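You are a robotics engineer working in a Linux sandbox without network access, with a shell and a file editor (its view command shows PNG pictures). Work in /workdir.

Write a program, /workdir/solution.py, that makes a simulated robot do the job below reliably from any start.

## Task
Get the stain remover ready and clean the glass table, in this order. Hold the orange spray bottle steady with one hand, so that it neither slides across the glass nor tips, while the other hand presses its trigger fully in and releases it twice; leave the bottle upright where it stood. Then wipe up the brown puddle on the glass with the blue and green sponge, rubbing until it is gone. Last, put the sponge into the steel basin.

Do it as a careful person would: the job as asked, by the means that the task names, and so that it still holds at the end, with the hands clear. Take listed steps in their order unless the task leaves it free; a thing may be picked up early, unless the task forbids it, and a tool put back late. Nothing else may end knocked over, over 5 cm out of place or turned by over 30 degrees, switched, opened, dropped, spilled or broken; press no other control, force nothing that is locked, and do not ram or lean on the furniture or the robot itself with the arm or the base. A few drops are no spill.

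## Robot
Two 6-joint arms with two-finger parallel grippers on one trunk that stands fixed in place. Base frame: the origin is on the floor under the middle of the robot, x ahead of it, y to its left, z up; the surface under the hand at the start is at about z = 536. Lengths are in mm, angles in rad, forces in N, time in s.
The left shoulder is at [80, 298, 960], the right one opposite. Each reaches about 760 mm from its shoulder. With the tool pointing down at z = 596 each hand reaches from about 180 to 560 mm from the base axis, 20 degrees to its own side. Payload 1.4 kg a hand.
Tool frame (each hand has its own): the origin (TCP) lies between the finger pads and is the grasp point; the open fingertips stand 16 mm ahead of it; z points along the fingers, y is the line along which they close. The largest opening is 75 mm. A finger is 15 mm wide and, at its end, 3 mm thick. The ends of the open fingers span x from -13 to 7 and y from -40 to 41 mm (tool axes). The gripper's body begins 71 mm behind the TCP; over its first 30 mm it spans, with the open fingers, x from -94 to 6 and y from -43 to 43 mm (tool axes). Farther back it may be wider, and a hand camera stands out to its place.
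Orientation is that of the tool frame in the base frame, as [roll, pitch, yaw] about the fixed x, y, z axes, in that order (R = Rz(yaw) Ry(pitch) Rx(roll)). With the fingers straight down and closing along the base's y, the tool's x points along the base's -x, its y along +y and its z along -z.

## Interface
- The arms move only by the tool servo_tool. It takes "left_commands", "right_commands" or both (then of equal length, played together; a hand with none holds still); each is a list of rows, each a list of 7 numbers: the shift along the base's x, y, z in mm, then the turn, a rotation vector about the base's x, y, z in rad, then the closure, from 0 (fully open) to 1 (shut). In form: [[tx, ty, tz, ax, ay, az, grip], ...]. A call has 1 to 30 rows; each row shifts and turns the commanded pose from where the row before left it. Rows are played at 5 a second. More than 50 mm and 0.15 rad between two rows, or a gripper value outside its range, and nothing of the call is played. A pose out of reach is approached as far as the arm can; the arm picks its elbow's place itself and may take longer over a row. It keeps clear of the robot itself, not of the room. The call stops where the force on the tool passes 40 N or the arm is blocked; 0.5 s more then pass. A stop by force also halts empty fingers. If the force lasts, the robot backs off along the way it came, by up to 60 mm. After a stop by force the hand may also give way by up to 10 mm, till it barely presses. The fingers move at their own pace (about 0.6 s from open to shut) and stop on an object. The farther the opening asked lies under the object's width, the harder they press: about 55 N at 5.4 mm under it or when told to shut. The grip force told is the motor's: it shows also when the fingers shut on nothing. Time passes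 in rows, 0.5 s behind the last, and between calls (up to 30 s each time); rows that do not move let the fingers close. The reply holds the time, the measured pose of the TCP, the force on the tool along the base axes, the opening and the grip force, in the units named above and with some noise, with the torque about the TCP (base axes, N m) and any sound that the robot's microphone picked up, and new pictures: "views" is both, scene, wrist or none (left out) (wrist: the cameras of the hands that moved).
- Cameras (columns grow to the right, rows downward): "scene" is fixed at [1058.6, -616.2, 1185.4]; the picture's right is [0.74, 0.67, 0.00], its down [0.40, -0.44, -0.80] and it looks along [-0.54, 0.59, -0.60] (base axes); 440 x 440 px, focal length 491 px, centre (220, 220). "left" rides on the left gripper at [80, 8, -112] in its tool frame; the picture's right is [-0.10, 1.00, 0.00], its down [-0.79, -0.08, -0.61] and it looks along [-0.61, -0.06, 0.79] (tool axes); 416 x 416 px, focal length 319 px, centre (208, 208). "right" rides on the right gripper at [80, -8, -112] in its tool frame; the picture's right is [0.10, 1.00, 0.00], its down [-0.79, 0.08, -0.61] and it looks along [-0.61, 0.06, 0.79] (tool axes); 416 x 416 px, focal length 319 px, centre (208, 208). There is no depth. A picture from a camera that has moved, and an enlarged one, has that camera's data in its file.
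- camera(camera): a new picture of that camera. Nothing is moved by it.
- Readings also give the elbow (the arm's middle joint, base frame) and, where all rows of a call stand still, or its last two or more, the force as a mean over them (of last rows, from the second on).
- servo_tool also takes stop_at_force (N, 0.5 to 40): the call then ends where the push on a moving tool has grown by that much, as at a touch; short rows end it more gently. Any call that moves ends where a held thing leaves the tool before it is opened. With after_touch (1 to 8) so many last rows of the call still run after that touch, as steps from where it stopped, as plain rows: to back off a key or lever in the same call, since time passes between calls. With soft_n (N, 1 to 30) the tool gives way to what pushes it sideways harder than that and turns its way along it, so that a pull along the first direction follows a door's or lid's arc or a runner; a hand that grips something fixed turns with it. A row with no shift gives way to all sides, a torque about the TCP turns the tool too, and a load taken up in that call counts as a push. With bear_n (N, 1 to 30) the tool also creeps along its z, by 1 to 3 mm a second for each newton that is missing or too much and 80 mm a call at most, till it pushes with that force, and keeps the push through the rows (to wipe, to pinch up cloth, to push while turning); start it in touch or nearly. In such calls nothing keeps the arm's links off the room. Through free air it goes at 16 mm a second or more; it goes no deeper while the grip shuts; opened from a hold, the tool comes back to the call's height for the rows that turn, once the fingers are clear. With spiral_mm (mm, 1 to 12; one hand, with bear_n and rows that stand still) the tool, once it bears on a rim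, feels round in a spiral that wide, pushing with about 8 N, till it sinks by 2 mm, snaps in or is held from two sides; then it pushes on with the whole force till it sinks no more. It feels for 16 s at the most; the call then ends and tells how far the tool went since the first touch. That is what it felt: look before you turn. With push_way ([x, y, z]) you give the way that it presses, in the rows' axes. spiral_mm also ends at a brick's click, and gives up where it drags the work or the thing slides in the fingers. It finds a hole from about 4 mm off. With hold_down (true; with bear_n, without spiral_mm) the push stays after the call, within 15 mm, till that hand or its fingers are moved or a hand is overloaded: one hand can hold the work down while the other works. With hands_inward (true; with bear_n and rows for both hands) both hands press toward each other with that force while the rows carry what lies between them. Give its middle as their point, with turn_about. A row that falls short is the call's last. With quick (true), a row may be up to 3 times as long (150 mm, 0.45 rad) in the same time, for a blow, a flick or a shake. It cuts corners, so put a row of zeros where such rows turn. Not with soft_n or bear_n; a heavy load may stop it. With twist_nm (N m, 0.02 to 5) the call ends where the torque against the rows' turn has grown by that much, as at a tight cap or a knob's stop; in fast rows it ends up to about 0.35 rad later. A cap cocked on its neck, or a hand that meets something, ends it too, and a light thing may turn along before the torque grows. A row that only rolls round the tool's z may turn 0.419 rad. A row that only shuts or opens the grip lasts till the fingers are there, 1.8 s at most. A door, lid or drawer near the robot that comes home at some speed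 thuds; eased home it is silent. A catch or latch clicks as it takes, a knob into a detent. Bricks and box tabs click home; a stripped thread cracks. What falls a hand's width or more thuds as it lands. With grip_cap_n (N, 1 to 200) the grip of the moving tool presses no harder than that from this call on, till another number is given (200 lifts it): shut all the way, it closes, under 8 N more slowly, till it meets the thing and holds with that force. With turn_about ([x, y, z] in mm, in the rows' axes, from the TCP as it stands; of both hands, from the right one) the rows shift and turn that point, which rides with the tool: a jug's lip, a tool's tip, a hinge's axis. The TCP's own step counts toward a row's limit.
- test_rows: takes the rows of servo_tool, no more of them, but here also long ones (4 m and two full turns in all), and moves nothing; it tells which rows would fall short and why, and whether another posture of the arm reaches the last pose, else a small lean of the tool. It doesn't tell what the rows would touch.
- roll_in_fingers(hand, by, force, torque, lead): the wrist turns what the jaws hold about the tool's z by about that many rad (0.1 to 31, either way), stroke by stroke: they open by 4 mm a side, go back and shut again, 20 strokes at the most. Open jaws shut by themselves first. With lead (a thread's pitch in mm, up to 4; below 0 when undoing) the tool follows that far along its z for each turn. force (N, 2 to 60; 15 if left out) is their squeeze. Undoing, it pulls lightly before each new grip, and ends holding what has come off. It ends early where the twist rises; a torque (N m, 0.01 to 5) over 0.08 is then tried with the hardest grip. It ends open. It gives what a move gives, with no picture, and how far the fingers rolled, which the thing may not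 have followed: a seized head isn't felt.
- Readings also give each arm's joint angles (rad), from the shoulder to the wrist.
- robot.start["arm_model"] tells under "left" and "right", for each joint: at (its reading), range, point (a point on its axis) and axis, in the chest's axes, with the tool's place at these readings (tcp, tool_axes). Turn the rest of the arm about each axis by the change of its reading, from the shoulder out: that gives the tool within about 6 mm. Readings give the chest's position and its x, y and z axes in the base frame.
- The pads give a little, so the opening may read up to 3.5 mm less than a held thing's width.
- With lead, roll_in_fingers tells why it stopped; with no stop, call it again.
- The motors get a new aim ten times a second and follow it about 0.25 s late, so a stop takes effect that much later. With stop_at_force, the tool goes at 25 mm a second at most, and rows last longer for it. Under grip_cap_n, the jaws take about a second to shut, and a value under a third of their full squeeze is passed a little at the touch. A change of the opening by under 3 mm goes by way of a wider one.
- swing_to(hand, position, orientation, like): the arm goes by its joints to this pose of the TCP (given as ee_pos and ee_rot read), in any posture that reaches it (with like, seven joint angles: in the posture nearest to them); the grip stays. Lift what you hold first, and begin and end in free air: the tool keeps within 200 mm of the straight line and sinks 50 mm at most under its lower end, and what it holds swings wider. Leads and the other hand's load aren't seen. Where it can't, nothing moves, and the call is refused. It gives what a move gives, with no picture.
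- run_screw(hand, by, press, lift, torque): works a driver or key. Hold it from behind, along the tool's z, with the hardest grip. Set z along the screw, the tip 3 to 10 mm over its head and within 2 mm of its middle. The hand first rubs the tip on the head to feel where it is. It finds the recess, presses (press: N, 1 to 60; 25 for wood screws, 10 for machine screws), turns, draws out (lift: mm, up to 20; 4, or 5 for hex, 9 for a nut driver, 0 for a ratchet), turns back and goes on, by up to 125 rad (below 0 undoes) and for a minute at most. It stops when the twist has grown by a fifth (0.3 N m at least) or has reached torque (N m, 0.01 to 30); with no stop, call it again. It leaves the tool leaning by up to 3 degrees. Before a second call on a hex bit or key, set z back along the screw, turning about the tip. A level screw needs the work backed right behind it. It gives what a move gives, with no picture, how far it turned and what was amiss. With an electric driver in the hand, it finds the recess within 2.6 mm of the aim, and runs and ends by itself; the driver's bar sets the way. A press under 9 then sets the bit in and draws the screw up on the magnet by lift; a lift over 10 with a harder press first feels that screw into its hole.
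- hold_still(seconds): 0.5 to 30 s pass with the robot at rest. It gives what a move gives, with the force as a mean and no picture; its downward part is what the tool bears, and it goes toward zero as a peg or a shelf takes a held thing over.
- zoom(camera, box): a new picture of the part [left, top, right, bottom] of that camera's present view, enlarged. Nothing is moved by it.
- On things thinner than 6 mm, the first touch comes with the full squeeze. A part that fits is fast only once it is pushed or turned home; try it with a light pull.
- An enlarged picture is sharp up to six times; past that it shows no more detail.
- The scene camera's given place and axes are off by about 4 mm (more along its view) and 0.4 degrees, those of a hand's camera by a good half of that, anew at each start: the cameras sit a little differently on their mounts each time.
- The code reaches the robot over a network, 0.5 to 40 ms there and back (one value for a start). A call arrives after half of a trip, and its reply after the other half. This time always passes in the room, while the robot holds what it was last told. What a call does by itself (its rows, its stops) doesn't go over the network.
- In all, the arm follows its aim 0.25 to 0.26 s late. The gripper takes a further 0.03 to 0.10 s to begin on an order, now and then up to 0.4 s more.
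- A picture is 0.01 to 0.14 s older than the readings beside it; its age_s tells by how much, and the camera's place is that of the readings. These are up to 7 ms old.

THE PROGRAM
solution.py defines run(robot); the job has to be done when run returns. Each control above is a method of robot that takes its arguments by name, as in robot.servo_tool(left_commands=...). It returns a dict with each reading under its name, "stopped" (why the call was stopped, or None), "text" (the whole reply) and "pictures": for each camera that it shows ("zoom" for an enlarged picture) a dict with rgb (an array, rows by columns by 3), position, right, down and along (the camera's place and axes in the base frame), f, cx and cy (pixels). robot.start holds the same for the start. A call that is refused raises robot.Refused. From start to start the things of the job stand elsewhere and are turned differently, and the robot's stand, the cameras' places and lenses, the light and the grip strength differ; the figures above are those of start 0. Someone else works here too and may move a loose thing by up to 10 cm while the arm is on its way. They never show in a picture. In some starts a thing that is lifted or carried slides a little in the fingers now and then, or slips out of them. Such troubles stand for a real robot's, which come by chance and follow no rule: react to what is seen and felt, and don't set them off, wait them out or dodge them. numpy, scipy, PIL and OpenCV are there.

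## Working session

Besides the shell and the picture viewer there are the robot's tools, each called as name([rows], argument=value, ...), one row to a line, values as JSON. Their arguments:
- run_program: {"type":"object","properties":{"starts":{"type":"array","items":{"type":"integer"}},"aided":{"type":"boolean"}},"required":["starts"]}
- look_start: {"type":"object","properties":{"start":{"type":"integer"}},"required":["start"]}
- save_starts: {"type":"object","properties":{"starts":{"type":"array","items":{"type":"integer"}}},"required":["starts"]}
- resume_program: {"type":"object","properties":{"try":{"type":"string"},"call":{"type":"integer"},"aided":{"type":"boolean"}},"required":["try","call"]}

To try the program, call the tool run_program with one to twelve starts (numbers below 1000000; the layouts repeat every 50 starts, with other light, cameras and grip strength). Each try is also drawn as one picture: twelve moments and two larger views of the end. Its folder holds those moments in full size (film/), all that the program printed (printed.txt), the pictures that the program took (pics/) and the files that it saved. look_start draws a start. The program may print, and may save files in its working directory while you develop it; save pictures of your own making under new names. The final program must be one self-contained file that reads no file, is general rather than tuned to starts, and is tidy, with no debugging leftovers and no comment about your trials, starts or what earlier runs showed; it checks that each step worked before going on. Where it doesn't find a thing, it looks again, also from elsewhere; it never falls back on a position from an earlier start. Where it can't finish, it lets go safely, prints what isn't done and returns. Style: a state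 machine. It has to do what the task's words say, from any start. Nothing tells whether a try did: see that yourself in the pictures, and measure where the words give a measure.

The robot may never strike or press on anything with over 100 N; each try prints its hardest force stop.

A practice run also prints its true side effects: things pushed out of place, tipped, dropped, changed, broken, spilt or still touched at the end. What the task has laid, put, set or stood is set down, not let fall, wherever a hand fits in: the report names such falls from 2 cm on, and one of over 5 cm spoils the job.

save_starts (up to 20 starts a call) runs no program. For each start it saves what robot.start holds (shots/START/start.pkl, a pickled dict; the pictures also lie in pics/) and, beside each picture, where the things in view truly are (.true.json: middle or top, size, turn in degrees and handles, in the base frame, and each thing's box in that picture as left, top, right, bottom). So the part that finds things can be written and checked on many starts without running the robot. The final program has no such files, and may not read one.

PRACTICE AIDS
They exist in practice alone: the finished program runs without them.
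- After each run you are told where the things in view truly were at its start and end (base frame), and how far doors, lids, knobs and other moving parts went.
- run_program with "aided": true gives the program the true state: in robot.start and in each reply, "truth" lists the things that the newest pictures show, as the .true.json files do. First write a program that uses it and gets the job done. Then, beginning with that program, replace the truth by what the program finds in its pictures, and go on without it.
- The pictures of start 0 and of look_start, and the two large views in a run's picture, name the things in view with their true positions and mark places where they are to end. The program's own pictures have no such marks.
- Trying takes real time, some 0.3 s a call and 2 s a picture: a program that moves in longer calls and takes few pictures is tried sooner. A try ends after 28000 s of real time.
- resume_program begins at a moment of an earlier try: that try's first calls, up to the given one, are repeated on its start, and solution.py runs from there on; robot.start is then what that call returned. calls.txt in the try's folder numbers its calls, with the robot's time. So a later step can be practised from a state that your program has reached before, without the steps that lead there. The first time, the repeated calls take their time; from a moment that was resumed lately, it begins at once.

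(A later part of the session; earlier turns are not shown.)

```bash
cd /workdir; ls; wc -l src/*; cat src/40_finding.py; cat dev/trim.py
```

```text
__pycache__
a.png
build.sh
dev
faults.sh
m0.png
m1.png
m2.png
pics
rect.py
runs
shots
solution.py
src
start0
summ.py
    7 src/00_head.py
  101 src/10_geometry.py
  205 src/20_arm.py
  374 src/30_vision.py
  137 src/40_finding.py
  314 src/50_motion.py
  180 src/60_grasps.py
  148 src/62_sponge.py
  164 src/65_scout.py
  383 src/70_job.py
 2013 total
# --------------------------------------------------------------------------- finding things

AREA = np.array([[150.0, -560.0], [900.0, 600.0]])
WORK_AREA = np.array([(x, y, TABLE_Z + 20) for x in range(310, 800, 40) for y in range(-440, 441, 40)
                      if np.hypot(x, y) < 780])


def level_grid(height, step):
    """Points over the whole area, as rows along y and columns along x."""
    xs, ys = np.meshgrid(*(np.arange(low, high, step) for low, high in AREA.T))
    return np.dstack([xs, ys, np.full(xs.shape, height)])


def peaks(scores, points, count, apart):
    """The best points that lie at least so far apart, with their scores."""
    scores, points = scores.ravel().copy(), points.reshape(-1, 3)
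    for _ in range(count):
        best = scores.argmax()
        yield points[best], float(scores[best])
        scores[np.linalg.norm(points - points[best], axis=1) < apart] = -np.inf


def likely_spots(shape, view):
    """Places on the table where a patch of the shape's tint and size stands out."""
    grid = level_grid(TABLE_Z, 8.0)
    sideways = np.cross(grid - view.origin, UP)
    sideways /= np.linalg.norm(sideways, axis=2, keepdims=True) + 1e-9

    def tint(marks):
        points = np.stack([grid + side * sideways + height * UP for side, height in marks])
        return view.sample(view.tints[shape.tint] * view.seen, view.project(points)).mean(0)

    inside = [(side * near, height) for near, _, height in shape.girths for side in (-1, 0, 1)]
    outside = [(side * far, height) for _, far, height in shape.girths for side in (-1, 1)]
    return [spot for spot, score in peaks(tint(inside) - tint(outside), grid, 3, 70) if score > 0.25]


def fit_on_table(shape, view, spot):
    """The shape as it best stands near the spot, and how well it fits there."""
    def stood(place, yaw):
        return standing(*view.on_level(apply(place, shape.middle), TABLE_Z + shape.middle[2])[:2], yaw)

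    def rank(place, score):
        return score + 0.05 * parts_found(shape, view, place)

    reach = 35 * view.focal / view.depth(spot)
    guesses = [stood(slide_onto(shape, view, standing(*spot[:2], yaw), reach), yaw)
               for yaw in np.arange(0, shape.period, np.pi / 8)]
    guesses.sort(key=lambda guess: -rank(guess, cover(shape, view, guess)))
    spread = np.array([12, 12, 4, 0.005, 0.005, 0.3] if view.fixed else [12, 12, 11, 0.07, 0.07, 0.3])
    fits = [fit_shape(shape, view, guess, spread, (14, 10, 7, 5, 4, 3)) for guess in guesses[:len(guesses) // 3 + 1]]
    place, score = max(fits, key=lambda fit: rank(*fit))
    return Thing(shape, stood(place, heading(place)) if view.fixed else levelled(place, view.origin)), score


def find_rim(view):
    """The basin, and how well the part of its rim that is in view shows."""
    step = 2.0
    grid = level_grid(TABLE_Z + BASIN_HEIGHT, step)
    image = np.log(view.sample(view.colour.mean(2), view.project(grid)) + 12)
    seen = cv2.erode(view.shows(grid).astype(np.float32), disc(2))
    slope = (cv2.Sobel(image, cv2.CV_32F, 1, 0) + 1j * cv2.Sobel(image, cv2.CV_32F, 0, 1)) / 8
    edges = seen * slope ** 2 / (np.abs(slope) ** 2 + 0.012 ** 2)
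    span = np.arange(-BASIN_RADIUS - 12, BASIN_RADIUS + 12.1, step)
    offsets = span[None, :] + 1j * span[:, None]
    band = np.exp(-0.5 * ((np.abs(offsets) - BASIN_RADIUS) / 2.5) ** 2)
    radial = band * np.exp(2j * np.angle(offsets))

    def along_rim(values, weights):
        return cv2.filter2D(values.astype(np.float32), -1, (weights / band.sum()).astype(np.float32),
                            borderType=cv2.BORDER_CONSTANT)

    scores = along_rim(edges.real, radial.real) + along_rim(edges.imag, radial.imag)
    middle, score = next(peaks(scores / np.maximum(along_rim(seen, band), 0.5), grid, 1, 0))
    return Thing(BASIN, standing(*middle[:2], 0)), score


def shows_sponge_in(basin, view):
    """Whether a good part of the sponge shows within the basin's rim."""
    inside = np.zeros(view.seen.shape, np.uint8)
    view.paint(inside, apply(basin.place, ring(BASIN_HEIGHT, BASIN_RADIUS - 10, BASIN_RADIUS - 10)), 1)
    pixel = view.depth(basin.place[:3, 3]) / view.focal
    return ((view.tints["blue-green"] > 0.8) * view.seen * inside).sum() * pixel ** 2 > 1200


class Stains:
    """A map of the table's level, put together from several views: what has been seen, and how brown it is."""

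    CELL, FAINT, STRONG = 2.0, 0.2, 0.36
    GRID = level_grid(TABLE_Z, CELL)

    def __init__(self):
        self.seen = np.zeros(self.GRID.shape[:2], bool)
        self.tone = np.zeros(self.seen.shape)

    def add(self, view):
        rays = self.GRID - view.origin
        seen = self.widened(view.shows(self.GRID) & (-rays[..., 2] > 0.4 * np.linalg.norm(rays, axis=2)), -2)
        red, _, blue = cv2.split(view.sample(view.colour, view.project(self.GRID)))
        tone = cv2.GaussianBlur(np.log((red + 8) / (blue + 8)), (0, 0), 0.7)
        glass = seen & (np.abs(tone) < 0.25)
        if glass.any():
            fresh = seen & ~self.widened(self.seen, -6)
            self.tone[fresh] = np.maximum(self.tone, tone - np.median(tone[glass]))[fresh]
            self.seen |= seen

    def widened(self, cells, by):
        change = cv2.dilate if by > 0 else cv2.erode
        return change(cells.astype(np.uint8), disc(abs(by) / self.CELL)) > 0

    def patches(self, cells, least_area):
        count, labels, stats, _ = cv2.connectedComponentsWithStats(cells.astype(np.uint8))
        return [labels == k for k in range(1, count) if stats[k, cv2.CC_STAT_AREA] * self.CELL ** 2 >= least_area]

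    def puddle(self):
        """The thickest compact brown patch with clean glass around it (or None), and whether it is a whole puddle."""
        def thickness(patch):
            return cv2.distanceTransform(patch.astype(np.uint8), cv2.DIST_L2, 3).max() * self.CELL

        def stands_alone(patch):
            around = self.tone[self.widened(patch, 24) & ~self.widened(patch, 8) & self.seen]
            return np.ptp(self.GRID[patch], axis=0).max() < 180 and (around > 0.15).sum() < 0.15 * around.size

        def is_whole(patch):
            return thickness(patch) > 25 and self.seen[self.widened(patch, 4) & ~patch].mean() > 0.85

        filled = self.widened(self.widened(self.tone > self.STRONG, 4), -4)
        patch = max(filter(stands_alone, self.patches(filled, 200)), key=thickness, default=None)
        return patch, patch is not None and is_whole(patch)

    def remains(self, region):
        """The points of the clearly brown patches that lie mostly in the region."""
        patches = [patch for patch in self.patches((self.tone > self.FAINT) & self.widened(region, 70), 8)
                   if region[patch].mean() > 0.6 and self.tone[patch].max() > self.STRONG]
        return self.GRID[np.any([np.zeros_like(region), *patches], axis=0)]


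from common import *
import glob,os,lib
np.set_printoptions(precision=2)
def scoremap(view,R,H,W,soft,centre):
    step=2.0
    xs,ys=np.meshgrid(np.arange(-220,221,step)+centre[0],np.arange(-220,221,step)+centre[1]);grid=np.dstack([xs,ys,np.full(xs.shape,TABLE_Z+H)])
    image = np.log(view.sample(view.colour.mean(2), view.project(grid)) + 12)
    seen = cv2.erode(view.shows(grid).astype(np.float32), disc(2))
    slope = (cv2.Sobel(image, cv2.CV_32F, 1, 0) + 1j * cv2.Sobel(image, cv2.CV_32F, 0, 1)) / 8
    edges = seen * slope ** 2 / (np.abs(slope) ** 2 + soft ** 2)
    span = np.arange(-132, 132.1, step)
    offsets = span[None, :] + 1j * span[:, None]
    band = np.exp(-0.5 * ((np.abs(offsets) - R) / W) ** 2)
    radial = band * np.exp(2j * np.angle(offsets))
    f=lambda values, weights: cv2.filter2D(values.astype(np.float32), -1, (weights / band.sum()).astype(np.float32),borderType=cv2.BORDER_CONSTANT)
    s=(f(edges.real, radial.real) + f(edges.imag, radial.imag))/ np.maximum(f(seen, band), 0.5)
    return s,grid
seen=set();V=[];L={}
for d in sorted(glob.glob('/workdir/runs/0[3-6]*_start*')):
    s=int(d.split('start')[1])
    z=sorted(glob.glob(d+'/pics/*_zoom.png'))
    if s in seen or len(z)<2 or not os.path.exists(f'/workdir/shots/{s%50}'): continue
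    seen.add(s)
    if s%50 not in L: L[s%50]=load(s%50)
    rig,th=L[s%50];b=th['basin'].place
    v=View(pic(z[1]),1.0,True)
    if np.abs(v.project(apply(b,(0,0,77)))-220).max()>120: continue
    V.append((s,v,b[:3,3]))
print(len(V))
def ev(R,H,W,soft):
    o=[]
    for s,v,c in V:
        m,g=scoremap(v,R,H,W,soft,c);dist=np.linalg.norm(g[...,:2]-c[:2],axis=2)
        k=np.where(dist<18,m,-1).argmax();best=m.flat[k];p=g.reshape(-1,3)[k]
        other=m[np.linalg.norm(g-p,axis=2)>12].max();o.append((best,best-other,*(p-c)[:2]))
    o=np.array(o);print(R,H,W,soft,'best mean/min',o[:,0].mean().round(2),o[:,0].min().round(2),'margin mean/min',o[:,1].mean().round(2),o[:,1].min().round(2),'err',o[:,2:].mean(0),o[:,2:].std(0),flush=True)
if __name__=='__main__':
    for R in (120,121.5,123,124.5): ev(R,77,2.5,.012)
    for R in (121.5,123): ev(R,77,1.5,.012)
    for soft in (.006,.024): ev(123,77,2.5,soft)
```

```bash
cd /workdir; cat src/00_head.py src/10_geometry.py src/20_arm.py src/30_vision.py
```

```text
"""Prime a spray bottle with two hands, wipe up a puddle with a sponge and put the sponge into a basin.

The scene camera finds the things. Each hand then homes in with its own camera by fitting the thing's outline,
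which also tells how far the soft arm lies from where it reads. The job itself is the state machine `Job`.
Lengths are in mm, angles in rad and forces in N, in the robot's base frame unless told otherwise.
"""

import collections
import contextlib
import enum
import functools
import itertools
import operator
import re
from dataclasses import dataclass, replace

import cv2
import numpy as np
from scipy.optimize import least_squares
from scipy.spatial import ConvexHull
from scipy.spatial.distance import cdist
from scipy.spatial.transform import Rotation

TABLE_Z = 536.0
X, Y, UP = np.eye(3)
last = operator.itemgetter(-1)


# --------------------------------------------------------------------------- geometry

def pose(rotation=None, position=(0, 0, 0)):
    """A 4 x 4 rigid transform."""
    result = np.eye(4)
    if rotation is not None:
        result[:3, :3] = rotation
    result[:3, 3] = position
    return result


def turn(vector):
    return Rotation.from_rotvec(np.asarray(vector, float)).as_matrix()


def turn_between(first, second):
    """The rotation vector that takes the first pose's axes to the second's."""
    return Rotation.from_matrix(second[:3, :3] @ first[:3, :3].T).as_rotvec()


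def tool_axes(z, x):
    return np.column_stack([x, np.cross(z, x), z])


def apply(transform, points):
    return np.asarray(points, float) @ transform[:3, :3].T + transform[:3, 3]


def swung(transform, pivot, first, second, share=1.0):
    """The pose turned about the pivot by this share of the turn that takes the first direction to the second."""
    axis = np.cross(first, second)
    size = np.linalg.norm(axis) + 1e-12
    rotation = turn(share * np.arctan2(size, np.dot(first, second)) * axis / size)
    return pose(rotation, pivot - rotation @ pivot) @ transform


def shifted(transform, offset):
    return pose(transform[:3, :3], transform[:3, 3] + offset)


def backed(tool, distance):
    """The tool pose drawn back along its fingers."""
    return shifted(tool, -distance * tool[:3, 2])


def raised(transform, height):
    return shifted(transform, height * UP)


def standing(x, y, yaw):
    return pose(turn(yaw * UP), (x, y, TABLE_Z))


def pointing_down(position, yaw=0.0):
    return pose(turn(yaw * UP) @ tool_axes(-UP, -X), position)


def levelled(place, pivot):
    """Where a thing stands on the table, if it shows at this place to a camera that leans about the pivot."""
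    upright = swung(place, pivot, place[:3, 2], UP)
    return standing(*upright[:2, 3], heading(upright))


def heading(transform):
    return np.arctan2(transform[1, 0], transform[0, 0])


def between(first, second, share):
    return pose(turn(share * turn_between(first, second)) @ first[:3, :3],
                first[:3, 3] + share * (second[:3, 3] - first[:3, 3]))


def distance(first, second):
    return float(np.linalg.norm(first[:3, 3] - second[:3, 3]))


def angle(first, second):
    return float(np.linalg.norm(turn_between(first, second)))


# --------------------------------------------------------------------------- arm model

JOINTS = [0, 1, 3, 4, 5, 6]
OPEN = 75.0


def hand_balls(opening, side):
    """Balls (x, y, z, radius) that cover a hand, in its tool frame; the first four are the fingertips."""
    finger = [(1, 2, 10, 7), (-4, 3, -4, 11), (-4, 6, -26, 12), (-26, 6, -28, 12),
              (-8, 14, -55, 17), (-42, 14, -56, 17), (-78, 14, -62, 17)]
    balls = [(x, s * (opening / 2 + y), z, r) for x, y, z, r in finger for s in (-1, 1)]
    balls += [(x, y, -82, 20) for x in (-12, -44, -76) for y in (-25, 25)]
    balls += [(-44, 0, -115, 32), (-82, 0, -104, 18), (-44, 0, -160, 35),
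              (15, 0, -128, 10), (48, 4 * side, -127, 12), (85, 8 * side, -126, 19)]
    return np.array(balls, float)


class Arm:
    """Closed-form kinematics of one arm: base yaw, three pitch joints, wrist yaw and roll."""

    UPPER, FORE, FORE_BEND = 264.0, 252.2, np.arctan2(60, 245)
    SHOULDER, LINK, WRIST = 20.0, 74.0, np.array([-44.0, 0.0, -166.3])
    STEADY_SPAN = UPPER + FORE - 3
    STIFFNESS = np.array([80, 80, 80, 10, 10, 10]) * 1000.0
    HOUSING = np.array([(-70, 0, 0, 35), (-66, 0, -18, 33), (-35, 0, -4, 39), (0, 0, -36, 36)], float)

    def __init__(self, start, name):
        model = start["arm_model"][name]
        self.side = 1 if name == "left" else -1
        self.low, self.high = np.array(model["range"])[JOINTS].T
        self.root = np.array(start["chest position"]) + [*model["point"][0][:2], 0.0]

    def solve(self, tool):
        """The joint angles for a tool pose, and the room (rad) left to the limits and to a stretched, unsteady arm."""
        x, z = tool[:3, 0], tool[:3, 2]
        wrist = apply(tool, self.WRIST) - self.root
        azimuth = np.arctan2(wrist[1], wrist[0])
        out = np.array([np.cos(azimuth), np.sin(azimuth), 0.0])
        pitch = np.arctan2(-z[2], z @ out)
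        yaw = np.arcsin(np.clip(z[1] * out[0] - z[0] * out[1], -1, 1))
        reach = np.hypot(wrist[0], wrist[1]) - self.SHOULDER - self.LINK * np.cos(pitch)
        rise = wrist[2] + self.LINK * np.sin(pitch)
        span = np.hypot(reach, rise)
        a, b = self.UPPER, self.FORE
        shoulder = np.pi / 2 - np.arctan2(rise, reach) - np.arccos(
            np.clip((a * a + span * span - b * b) / (2 * a * span), -1, 1))
        elbow = self.FORE_BEND + np.arccos(np.clip((span * span - a * a - b * b) / (2 * a * b), -1, 1))
        under = -np.sin(pitch) * out - np.cos(pitch) * UP
        roll = np.arctan2(np.cross(under, x) @ z, under @ x)
        q = np.array([-self.side * azimuth, shoulder, elbow, pitch - shoulder - elbow + np.pi / 2,
                      np.pi / 2 + self.side * yaw, -self.side * roll])
        room = min((q - self.low).min(), (self.high - q).min(), (self.STEADY_SPAN - span) / 100, 1.45 - abs(yaw))
        return q, room

    def nearest(self, tool):
        """The joint angles for a tool pose, which may lean a little at the edge of the reach; else None."""
        q, room = self.solve(tool)
        if room > 0.04:
            return q

        def misfit(trial):
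            reached = self.tool(trial)
            return np.concatenate([reached[:3, 3] - tool[:3, 3], 40 * turn_between(reached, tool)])

        low, high = self.low + 0.04, self.high - 0.04
        low[2] = self.FORE_BEND + 0.3
        fit = least_squares(misfit, np.clip(q, low, high), bounds=(low, high))
        return fit.x if np.linalg.norm(fit.fun) < 10 else None

    def chain(self, q):
        """The tool pose, the pose of the wrist's housing, and shoulder, elbow, forearm corner and bend as points."""
        azimuth = -self.side * q[0]
        out = np.array([np.cos(azimuth), np.sin(azimuth), 0.0])
        left = np.array([-out[1], out[0], 0.0])

        def along(pitch):
            return np.cos(pitch) * out - np.sin(pitch) * UP

        fore = q[1] + q[2] - np.pi / 2
        pitch, yaw, roll = fore + q[3], self.side * (q[4] - np.pi / 2), -self.side * q[5]
        shoulder = self.root + self.SHOULDER * out
        elbow = shoulder + self.UPPER * along(q[1] - np.pi / 2)
        bend = elbow + self.FORE * along(fore - self.FORE_BEND)
        wrist = bend + self.LINK * along(pitch)
        z, under = np.cos(yaw) * along(pitch) + np.sin(yaw) * left, along(pitch + np.pi / 2)
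        axes = tool_axes(z, np.cos(roll) * under + np.sin(roll) * np.cross(z, under))
        housing, corner = pose(tool_axes(along(pitch), under), wrist), bend - 200 * along(fore)
        return pose(axes, wrist - axes @ self.WRIST), housing, (shoulder, elbow, corner, bend)

    def tool(self, q):
        return self.chain(q)[0]

    def slack(self, q):
        """How far (rad) friction lets each joint trail its aim; at the shoulder that grows with the reach."""
        reach = np.linalg.norm((apply(self.tool(q), self.WRIST) - self.root)[:2])
        return np.array([3.0, 3.6 + 0.0225 * reach, 6.5, 3.3, 3.0, 5.0]) / 1000

    def bearing(self, q, point, force):
        """The aims with which the soft joints, held at these angles, push straight down over the point."""
        local, step = apply(np.linalg.inv(self.tool(q)), point), 1e-4
        levers = np.array([apply(self.tool(q + step * joint), local)[2] - point[2] for joint in np.eye(6)]) / step
        return np.clip(q - force * levers / self.STIFFNESS, self.low, self.high)

    def inward(self, place):
        """The level direction from this place toward the shoulder."""
        way = (self.root - place[:3, 3]) * [1, 1, 0]
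        return way / np.linalg.norm(way)

    def balls(self, q, opening=OPEN, load=None):
        """Balls that cover the hand, what it holds (given in the tool frame) and the links."""
        tool, housing, (shoulder, elbow, corner, bend) = self.chain(q)
        hand = hand_balls(opening, self.side)
        if load is not None:
            hand = np.vstack([hand, load])
        links = [(*bend, 46), (*elbow, 52)]
        links += [(*(bend + s * (corner - bend)), 40) for s in (0.25, 0.5, 0.75, 1.0)]
        links += [(*(elbow + s * (shoulder - elbow)), 48) for s in (0.25, 0.5)]
        return np.vstack([placed(tool, hand), placed(housing, self.HOUSING), links])


def placed(transform, balls):
    return np.column_stack([apply(transform, balls[:, :3]), balls[:, 3]])


def gaps(balls, obstacles):
    """How far each obstacle ball is from the nearest of these balls."""
    return (cdist(balls[:, :3], obstacles[:, :3]) - balls[:, None, 3]).min(0) - obstacles[:, 3]


def clearances(balls, obstacles):
    """The room to each obstacle ball, and then to the table, its sides and the robot's chest and column."""
    centres, radii = balls[:, :3], balls[:, 3]
    table = centres[:, 2] - TABLE_Z
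    sides = 560 - np.abs(centres[:, 1])
    chest = np.linalg.norm(np.maximum(np.abs(centres - (20, 0, 838)) - (150, 430, 38), 0), axis=1)
    column = np.hypot(centres[:, 0], centres[:, 1]) - 85
    return np.concatenate([gaps(balls, obstacles), [(room - radii).min() for room in (table, sides, chest, column)]])


def unblocked(eye, points, balls):
    """Which points show from the eye past these balls."""
    rays, centres = points - eye, balls[:, :3] - eye
    outside = np.linalg.norm(centres, axis=1) > balls[:, 3] + 5
    shares = np.clip(rays @ centres.T / (rays ** 2).sum(1)[:, None], 0, 1)
    misses = np.linalg.norm(shares[..., None] * rays[:, None] - centres, axis=2)
    return ~((misses < balls[:, 3]) & outside).any(1)


def plan_routes(arm, begin, end, clearance, margin=25.0):
    """Routes from begin to end, each as joint angles in small steps, along which `clearance(q)` keeps the margin.

    An obstacle that is nearer than the margin to an end of the route may be that near close to this end.
    """
    def leg(first, second):
        steps = int(np.abs(second - first).max() / 0.04) + 1
        return [first + (second - first) * k / steps for k in range(1, steps + 1)]

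    ends = [(arm.tool(q), clearance(q)) for q in (begin, end)]

    def is_clear(q):
        tool = arm.tool(q)
        needed = np.min([room - 2 + 0.15 * distance(tool, at) for at, room in ends], axis=0)
        return (clearance(q) >= np.minimum(needed, margin)).all()

    def near(tool, height, inwards):
        for inward in inwards:
            q, room = arm.solve(shifted(tool, height * UP + inward * arm.inward(tool)))
            if room > 0.05:
                return [q]
        return []

    def over(*heights):
        return [q for (at, _), height in zip(ends, heights) if height for q in near(at, height, (0, 40, 80))]

    def grow(tree, target):
        """Extends the nearest branch toward the target as far as that is clear, and gives the branch."""
        branch = min(tree, key=lambda stops: np.linalg.norm(stops[-1] - target))
        steps = list(itertools.takewhile(is_clear, leg(branch[-1], target)))
        tree += [[*branch, q] for q in steps[::-4]]
        return [*branch, *steps[-1:]]

    def shortened(stops):
        """The fewest of these stops, without the first and the last, that keep the route clear."""
        reach = next(k for k in range(len(stops) - 1, 0, -1) if k == 1 or all(map(is_clear, leg(stops[0], stops[k]))))
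        return [] if reach == len(stops) - 1 else [stops[reach], *shortened(stops[reach:])]

    def detours():
        yield from (over(*heights) for heights in ((0, 0), (0, 60), (60, 0), (60, 60)))
        for inward, height, shares in itertools.product((50, -50, 100, -100, 150, 200, 250), (0, 50),
                                                        ([0.5], [0.25, 0.75], [0.1, 0.5, 0.9])):
            yield [q for s in shares for q in near(arm.tool(begin + s * (end - begin)), height, [inward])]
        yield from (over(*heights) for heights in ((0, 130), (130, 0), (130, 130), (220, 220), (300, 300)))
        chance, trees = np.random.default_rng(0), ([[begin]], [[end]])
        for attempt in range(1500):
            target = begin + chance.uniform(-0.1, 1.1) * (end - begin) + chance.normal(0, 0.2 + attempt % 500 / 1200, 6)
            if arm.solve(arm.tool(target))[1] > 0.1 and (np.clip(target, arm.low, arm.high) == target).all():
                first = grow(trees[attempt % 2], target)
                second = grow(trees[1 - attempt % 2], first[-1])
                if np.allclose(first[-1], second[-1]):
                    yield shortened(second + first[-2::-1] if attempt % 2 else first + second[-2::-1])

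    for stops in detours():
        path = [q for a, b in itertools.pairwise([begin, *stops, end]) for q in leg(a, b)]
        if all(map(is_clear, [*stops, *path[::2], *path[1::2]])):
            yield path
# --------------------------------------------------------------------------- pictures

class Camera:
    """A pinhole camera; its place has the picture's right, its down and the line of sight as axes."""

    def __init__(self, picture):
        axes = np.array([picture["right"], picture["down"], picture["along"]], float).T
        self.place = pose(axes, picture["position"])
        self.focal = picture["f"]
        self.centre = np.array([picture["cx"], picture["cy"]], float)
        self.size = np.array(np.shape(picture["rgb"])[1::-1])

    @property
    def origin(self):
        return self.place[:3, 3]

    @property
    def axes(self):
        return self.place[:3, :3].T

    def depth(self, points):
        return (np.asarray(points, float) - self.origin) @ self.axes[2]

    def project(self, points):
        local = (np.asarray(points, float) - self.origin) @ self.axes.T
        return self.centre + self.focal * local[..., :2] / np.maximum(local[..., 2:], 1.0)

    def ray(self, pixel):
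        return np.append((pixel - self.centre) / self.focal, 1.0) @ self.axes

    def on_level(self, point, height):
        """Where the line of sight through this point meets the height."""
< truncated lines 346-372 >
...elf.sample(self.seen, self.project(points)) > 0.99) & (self.depth(points) > 20)

    def sample(self, image, pixels):
        """The image at these pixels (any array of pairs); zero outside it."""
        flat = (np.asarray(pixels).reshape(-1, 2) - 0.5).astype(np.float32)
        count, width = len(flat), 1024
        grid = np.resize(flat, (count // width + 1, width, 2))
        values = cv2.remap(image, grid, None, cv2.INTER_LINEAR).reshape(-1, *image.shape[2:])
        return values[:count].reshape(np.shape(pixels)[:-1] + image.shape[2:])

    def hull(self, points):
        pixels = self.project(points)
        index = cv2.convexHull(pixels.astype(np.float32), returnPoints=False)[:, 0]
        return index, pixels[index]

    def paint(self, canvas, points, value):
        """Fills the points' hull on a canvas of the picture's size, or one with an even border round that."""
        border = (len(canvas) - len(self.seen)) / 2
        corners = np.clip(self.hull(points)[1] + border - 0.5, -20000, 20000)
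        cv2.fillConvexPoly(canvas, np.round(corners * 16).astype(np.int32), value, cv2.LINE_8, 4)

    def hide(self, place, solids, margin):
        """Marks what these convex solids cover, and a margin (rad) around it, as not seen."""
        hidden = np.zeros(self.seen.shape, np.uint8)
        for corners in solids:
            if self.depth(apply(place, corners)).min() > 5:
                self.paint(hidden, apply(place, corners), 1)
        self.seen[grown(hidden, margin * self.focal) > 0] = 0

    def hide_balls(self, balls):
        for *centre, radius in balls:
            depth = self.depth(centre)
            if depth > radius + 5:
                pixel = np.round(self.project(centre)).astype(int)
                cv2.circle(self.seen, tuple(map(int, pixel)), int(self.focal * (radius + 4) / depth), 0, -1)


def grown(mask, radius):
    return cv2.dilate(mask, disc(radius))


def disc(radius):
    return cv2.getStructuringElement(cv2.MORPH_ELLIPSE, (2 * int(radius) + 1,) * 2)


def colour_cast(greys):
    """The camera's cast, from its colours of something that is mostly grey."""
    greys = np.reshape(greys, (-1, 3)) + 1.0
    return np.median(greys / greys.mean(1, keepdims=True), 0)


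def excess(first, second):
    return (first - second) / (first + second + 12)


def ramp(values, low, high):
    return np.clip((values - low) / (high - low), 0, 1).astype(np.float32)


def hand_solids(opening):
    """Convex pieces of the fingers and the palm, in the tool frame."""
    levels = [(16, -5, 0, 3), (-20, -35, 2, 8), (-40, -55, 3, 17), (-58, -94, 4, 27), (-72, -94, 4, 27)]
    solids = [np.array([(x, s * (opening / 2 + y), z) for z, far, inner, outer in pair
                        for x in (far, 7) for y in (inner, outer)], float)
              for pair in itertools.pairwise(levels) for s in (-1, 1)]
    return solids + [np.array(list(itertools.product((-94, 7), (-66, 66), (-64, -92))), float)]


# --------------------------------------------------------------------------- shapes and their fit

def ring(z, a, b, power=2.0, count=32):
    steps = np.linspace(0, 2 * np.pi, count, endpoint=False)
    cos, sin = np.cos(steps), np.sin(steps)
    return np.column_stack([a * np.sign(cos) * np.abs(cos) ** (2 / power),
                            b * np.sign(sin) * np.abs(sin) ** (2 / power), np.full(count, float(z))])


def tube(radius, low, high):
    return np.vstack([ring(low, radius, radius, count=24), ring(high, radius, radius, count=24)])


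def slab(profile, half_width):
    return np.array([(x, y, z) for x, z in profile for y in (-half_width, half_width)], float)


def rounded_slab(profile, half_width, radius):
    profile = np.array(profile, float)
    edges = np.roll(profile, -1, 0) - profile
    after = np.column_stack([-edges[:, 1], edges[:, 0]]) / np.linalg.norm(edges, axis=1)[:, None]
    after *= np.sign((profile.mean(0) - profile[0]) @ after[0])
    before = np.roll(after, 1, 0)
    inward = (after + before) / (1 + (after * before).sum(1))[:, None]
    return np.vstack([slab(profile + a * radius * inward, half_width - b * radius)
                      for a, b in ((0, 1), (0.3, 0.3), (1, 0))])


@dataclass
class Shape:
    """A thing as convex parts (tinted or not, corners), standing on its origin.

    `girths` are (half width surely inside, half width surely outside, height) and `period` is the turn after
    which it looks the same. The first `lower` parts lie behind the untinted ones when it is seen from above.
    """

    parts: list
    tint: str
    middle: tuple
    balls: np.ndarray = None
    girths: tuple = ()
    period: float = 2 * np.pi
    lower: int = 0

    @property
    def solids(self):
        return [corners for _, corners in self.parts]

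    @property
    def size(self):
        return np.ptp(np.vstack(self.solids), axis=0)


def bottle_shape():
    """The spray bottle, with its nozzle toward +x."""
    body = np.vstack([ring(0, 39, 24.4, 2.6), ring(3.5, 40.8, 25.9, 2.6), ring(74, 40.8, 25.9, 2.6),
                      ring(83.5, 39.5, 23, 2.7), ring(126.5, 17.5, 16.6, 2.3), ring(136.3, 13.5, 13.5)])
    orange = [body, tube(13.5, 135, 163), tube(16.4, 161.7, 179.5), tube(11.2, 179, 195),
              slab([(44, 206), (57.5, 206), (57.5, 220.6), (44, 220.6)], 7.4),
              slab([(30, 202), (39.4, 202), (46.6, 174.5), (39.7, 174.5)], 6.1),
              slab([(38.5, 155), (43.6, 155), (46.6, 174.5), (39.7, 174.5)], 6.1)]
    crown = [(-19.7, 188.7), (-32, 213.1), (-23.7, 220.1)]
    head = [rounded_slab(crown + [(43.5, 223.7), (43.5, 202.4), (14.2, 192.8)], 12, 2.6),
            rounded_slab([(-19.7, 188.7), (-33.8, 178.4), (-40.1, 183.6)] + crown[1:], 12, 2.6)]
    balls = [(x, 0, z, 29) for x in (-15, 15) for z in (18, 45, 72)]
    balls += [(0, 0, 102, 29), (0, 0, 135, 17), (0, 0, 168, 18), (42, 0, 165, 11), (38, 0, 190, 12),
              (-30, 0, 192, 16), (-18, 0, 208, 18), (5, 0, 208, 19), (28, 0, 211, 18), (48, 0, 213, 13)]
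    return Shape([(True, part) for part in orange] + [(False, part) for part in head],
                 "orange", (0, 0, 150), np.array(balls, float),
                 girths=((18, 55, 10), (18, 55, 50), (16, 52, 80), (12, 45, 100), (8, 36, 120), (6, 30, 145)), lower=3)


def block(length, width, height):
    """The sponge, lying on a face of this length and width."""
    corner = np.linspace(0, np.pi / 2, 5)
    solid = np.array([(a * (length / 2 - 7 + radius * np.cos(t)), b * (width / 2 - 7 + radius * np.sin(t)), z)
                      for z, radius in ((0, 6), (2, 7), (height - 2, 7), (height, 6))
                      for a in (-1, 1) for b in (-1, 1) for t in corner])
    balls = list(itertools.product(*(np.linspace(15 - size / 2, size / 2 - 15, round(size / 30)) + shift
                                     for size, shift in ((length, 0), (width, 0), (height, height / 2))), [19]))
    return Shape([(True, solid)], "blue-green", (0, 0, height / 2), np.array(balls, float),
                 girths=tuple((width / 3, 66, z) for z in (0, height / 2, height)), period=np.pi)


def fingers_shape(opening):
    """The ends of both fingers, in the tool frame."""
    levels = [(14.9, -3.1, 6, 0, 2.1), (13, -6.9, 7, 0, 2.3), (-8, -25.1, 7, 0.6, 5.8), (-28, -42, 7, 2, 12.1)]
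    return Shape([(True, np.array([(x, s * (opening / 2 + y), z) for z, far, near, inner, outer in pair
                                   for x in (far, near) for y in (inner, outer)], float))
                  for pair in itertools.pairwise(levels) for s in (-1, 1)], "dark", (0, 0, 0))


BOTTLE = bottle_shape()
SPONGES = [block(94, 63.5, 32), block(94, 34, 62)]
BASIN_RADIUS, BASIN_HEIGHT, BASIN_FLOOR = 120.0, 77.0, 3.0
BASIN = Shape([(False, np.vstack([ring(0, 88, 88), ring(BASIN_HEIGHT, 125, 125)]))], "dark", (0, 0, BASIN_HEIGHT),
              np.array([(*point, 9) for z, radius in ((BASIN_HEIGHT - 6, 116), (48, 106), (22, 94))
                        for point in ring(z, radius, radius, count=36)]))


@dataclass
class Thing:
    shape: Shape
    place: np.ndarray

    @property
    def middle(self):
        return apply(self.place, self.shape.middle)

    @property
    def balls(self):
        return placed(self.place, self.shape.balls)

    def offset(self, place):
        """How far the thing would stand out from where it is, if it stood at this place."""
        return cdist(apply(place, self.shape.balls[:, :3]), self.balls[:, :3]).min(1).max()


def silhouette(view, place, parts):
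    mask = np.zeros(view.seen.shape, np.uint8)
    for _, corners in parts:
        view.paint(mask, apply(place, corners), 1)
    return mask.astype(np.float32)


def tinted_parts(shape, view, place, border=0):
    """The number of the tinted part that shows at each pixel, or zero; nearer parts are painted over farther ones."""
    numbers = np.zeros(np.add(view.seen.shape, 2 * border), np.uint8)
    parts = [(apply(place, corners), number * tint) for number, (tint, corners) in enumerate(shape.parts, 1)]
    for corners, number in sorted(parts, key=lambda part: -view.depth(part[0].mean(0))):
        view.paint(numbers, corners, number)
    return numbers


def tinted_area(shape, view, place, border=0):
    return (tinted_parts(shape, view, place, border) > 0).astype(np.float32)


def parts_found(shape, view, place):
    """How many of the tinted parts show their tint, less those that show none. Small ones tell front from back."""
    numbers = tinted_parts(shape, view, place).ravel()
    signs = ((2 * view.tints[shape.tint] - 1) * view.seen).ravel()
    return (np.bincount(numbers, signs) / (np.bincount(numbers) + 20))[1:].sum()


def cover(shape, view, place):
    """How well the tinted parts and the tint close to them cover each other, from 0 to 1."""
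    mask = tinted_area(shape, view, place)
    grow = 2 * int(15 * view.focal / max(view.depth(place[:3, 3]), 50)) + 1
    near = cv2.dilate(mask, np.ones((grow, grow), np.uint8)) * view.seen
    tint = view.tints[shape.tint]
    whole = np.maximum(tint, mask) * near + 0.3 * mask * (1 - view.seen)
    return float((tint * mask * near).sum() / whole.sum().clip(1))


def outline(shape, view, place, spacing=4.0):
    """Points of the shape (own frame) on its visible outline, their normals in the picture, and their kind.

    The kind is 1 where the tint lies inside, -1 where it lies outside and 0 for an edge without it.
    """
    points, normals, tinted = [], [], []
    for tint, corners in shape.parts:
        index, pixels = view.hull(apply(place, corners))
        edges = np.roll(pixels, -1, 0) - pixels
        lengths = np.linalg.norm(edges, axis=1) + 1e-9
        marks = np.concatenate([[0], np.cumsum(lengths)])
        along = np.arange(spacing / 2, marks[-1], max(spacing, marks[-1] / 400))
        k = np.searchsorted(marks, along, "right") - 1
        share = ((along - marks[k]) / lengths[k])[:, None]
        points.append(corners[index[k]] * (1 - share) + corners[np.roll(index, -1)[k]] * share)
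        normals.append(np.column_stack([edges[k, 1], -edges[k, 0]]) / lengths[k, None])
        tinted.append(np.full(len(k), tint))
    points, normals, tinted = np.vstack(points), np.vstack(normals), np.concatenate(tinted)
    probes = view.project(apply(place, points))[:, None] + np.array([-4, 2.5, 5])[:, None] * normals[:, None]

    def beside(parts):
        return view.sample(silhouette(view, place, parts), probes[:, 1:])

    keep, kinds = beside(shape.parts).max(1) < 0.3, tinted.astype(int)
    lower, upper = shape.parts[:shape.lower], shape.parts[shape.lower:]
    if lower and apply(np.linalg.inv(place), view.origin)[2] > points[:, 2].max():
        over = ~tinted & (beside(lower).min(1) > 0.7) & (beside(upper).max(1) < 0.3)
        keep, kinds[over] = keep | over, -1
    keep &= view.sample(view.seen, probes).min(1) > 0.99
    return points[keep], normals[keep], kinds[keep]


def find_edges(view, tint, pixels, normals, kinds, reach):
    """How far along each normal the picture's edge lies, and how sure that is."""
    steps = np.arange(-reach - 2, reach + 2.1, 0.5)
    line = pixels[:, None] + steps[None, :, None] * normals[:, None]
    tone, colour = view.sample(view.tints[tint], line), view.sample(view.colour, line)
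    seen = view.sample(view.seen, line) > 0.99
    contrast = np.linalg.norm(colour[:, 2:-6] - colour[:, 6:-2], axis=2) / 60
    drop = np.clip(kinds[:, None] * (tone[:, :-8] - tone[:, 8:]), 0, 1) * np.sqrt(contrast)
    strength = np.where(kinds[:, None] != 0, drop, contrast) * (seen[:, :-8] & seen[:, 8:])
    strength *= np.exp(-0.5 * (steps[4:-4] / reach) ** 2)
    best = strength.max(1)
    return steps[4:-4][strength.argmax(1)], np.clip(2 * best, 0, 1) * (best > 0.08)


def fit_shape(shape, view, guess, spread, reaches=(20, 14, 10, 7, 5, 4, 3, 3)):
    """Moves the guess till the shape's outline lies on the picture's edges.

    `spread` tells how far the guess may be off: three shifts (mm) and three turns (rad).
    Gives the place and a score up to 1 for how well outline and tint were found there.
    """
    pivot = apply(guess, shape.middle)
    state = np.zeros(6)

    def moved(change):
        rotation = turn(change[3:])
        return pose(rotation, pivot + change[:3] - rotation @ pivot) @ guess

    found = 0.0
    for reach in reaches:
        place = moved(state * spread)
        points, normals, kinds = outline(shape, view, place)
        tinted = kinds != 0
        if tinted.sum() < 15:
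            return guess, 0.0
        pixels = view.project(apply(place, points))
        offsets, weights = find_edges(view, shape.tint, pixels, normals, kinds, reach)
        found = float(np.mean(((np.abs(offsets) < 2) & (weights > 0))[tinted]))
        weights = weights * np.where(tinted, 1.0, 0.7 * (reach <= 10))
        targets, scale = pixels + offsets[:, None] * normals, max(1.0, reach / 4)

        def misfit(trial):
            error = ((view.project(apply(moved(trial * spread), points)) - targets) * normals).sum(1) / scale
            return np.concatenate([0.5 * weights * error / (1 + error ** 2) ** 0.4, trial])

        state = least_squares(misfit, state, max_nfev=8).x
    place = moved(state * spread)
    return place, (found + cover(shape, view, place)) / 2 if shape.girths else found


def slide_onto(shape, view, guess, reach):
    """The guess swung about the camera, by up to `reach` pixels, onto the shape's tint."""
    border = 2 * int(reach / 2)
    mask = tinted_area(shape, view, guess, border)
    pattern = mask - 0.6 * cv2.dilate(mask, np.ones((25, 25), np.uint8)) * (1 - mask)
    image = (view.tints[shape.tint] - 0.25) * view.seen
    halved = (cv2.resize(a, None, fx=0.5, fy=0.5, interpolation=cv2.INTER_AREA) for a in (pattern, image))
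    offset = border - 2 * np.array(cv2.minMaxLoc(cv2.matchTemplate(*halved, cv2.TM_CCORR))[3])
    pixel = np.clip(view.project(apply(guess, shape.middle)), 0, view.size)
    return swung(guess, view.origin, view.ray(pixel), view.ray(pixel + offset))
```

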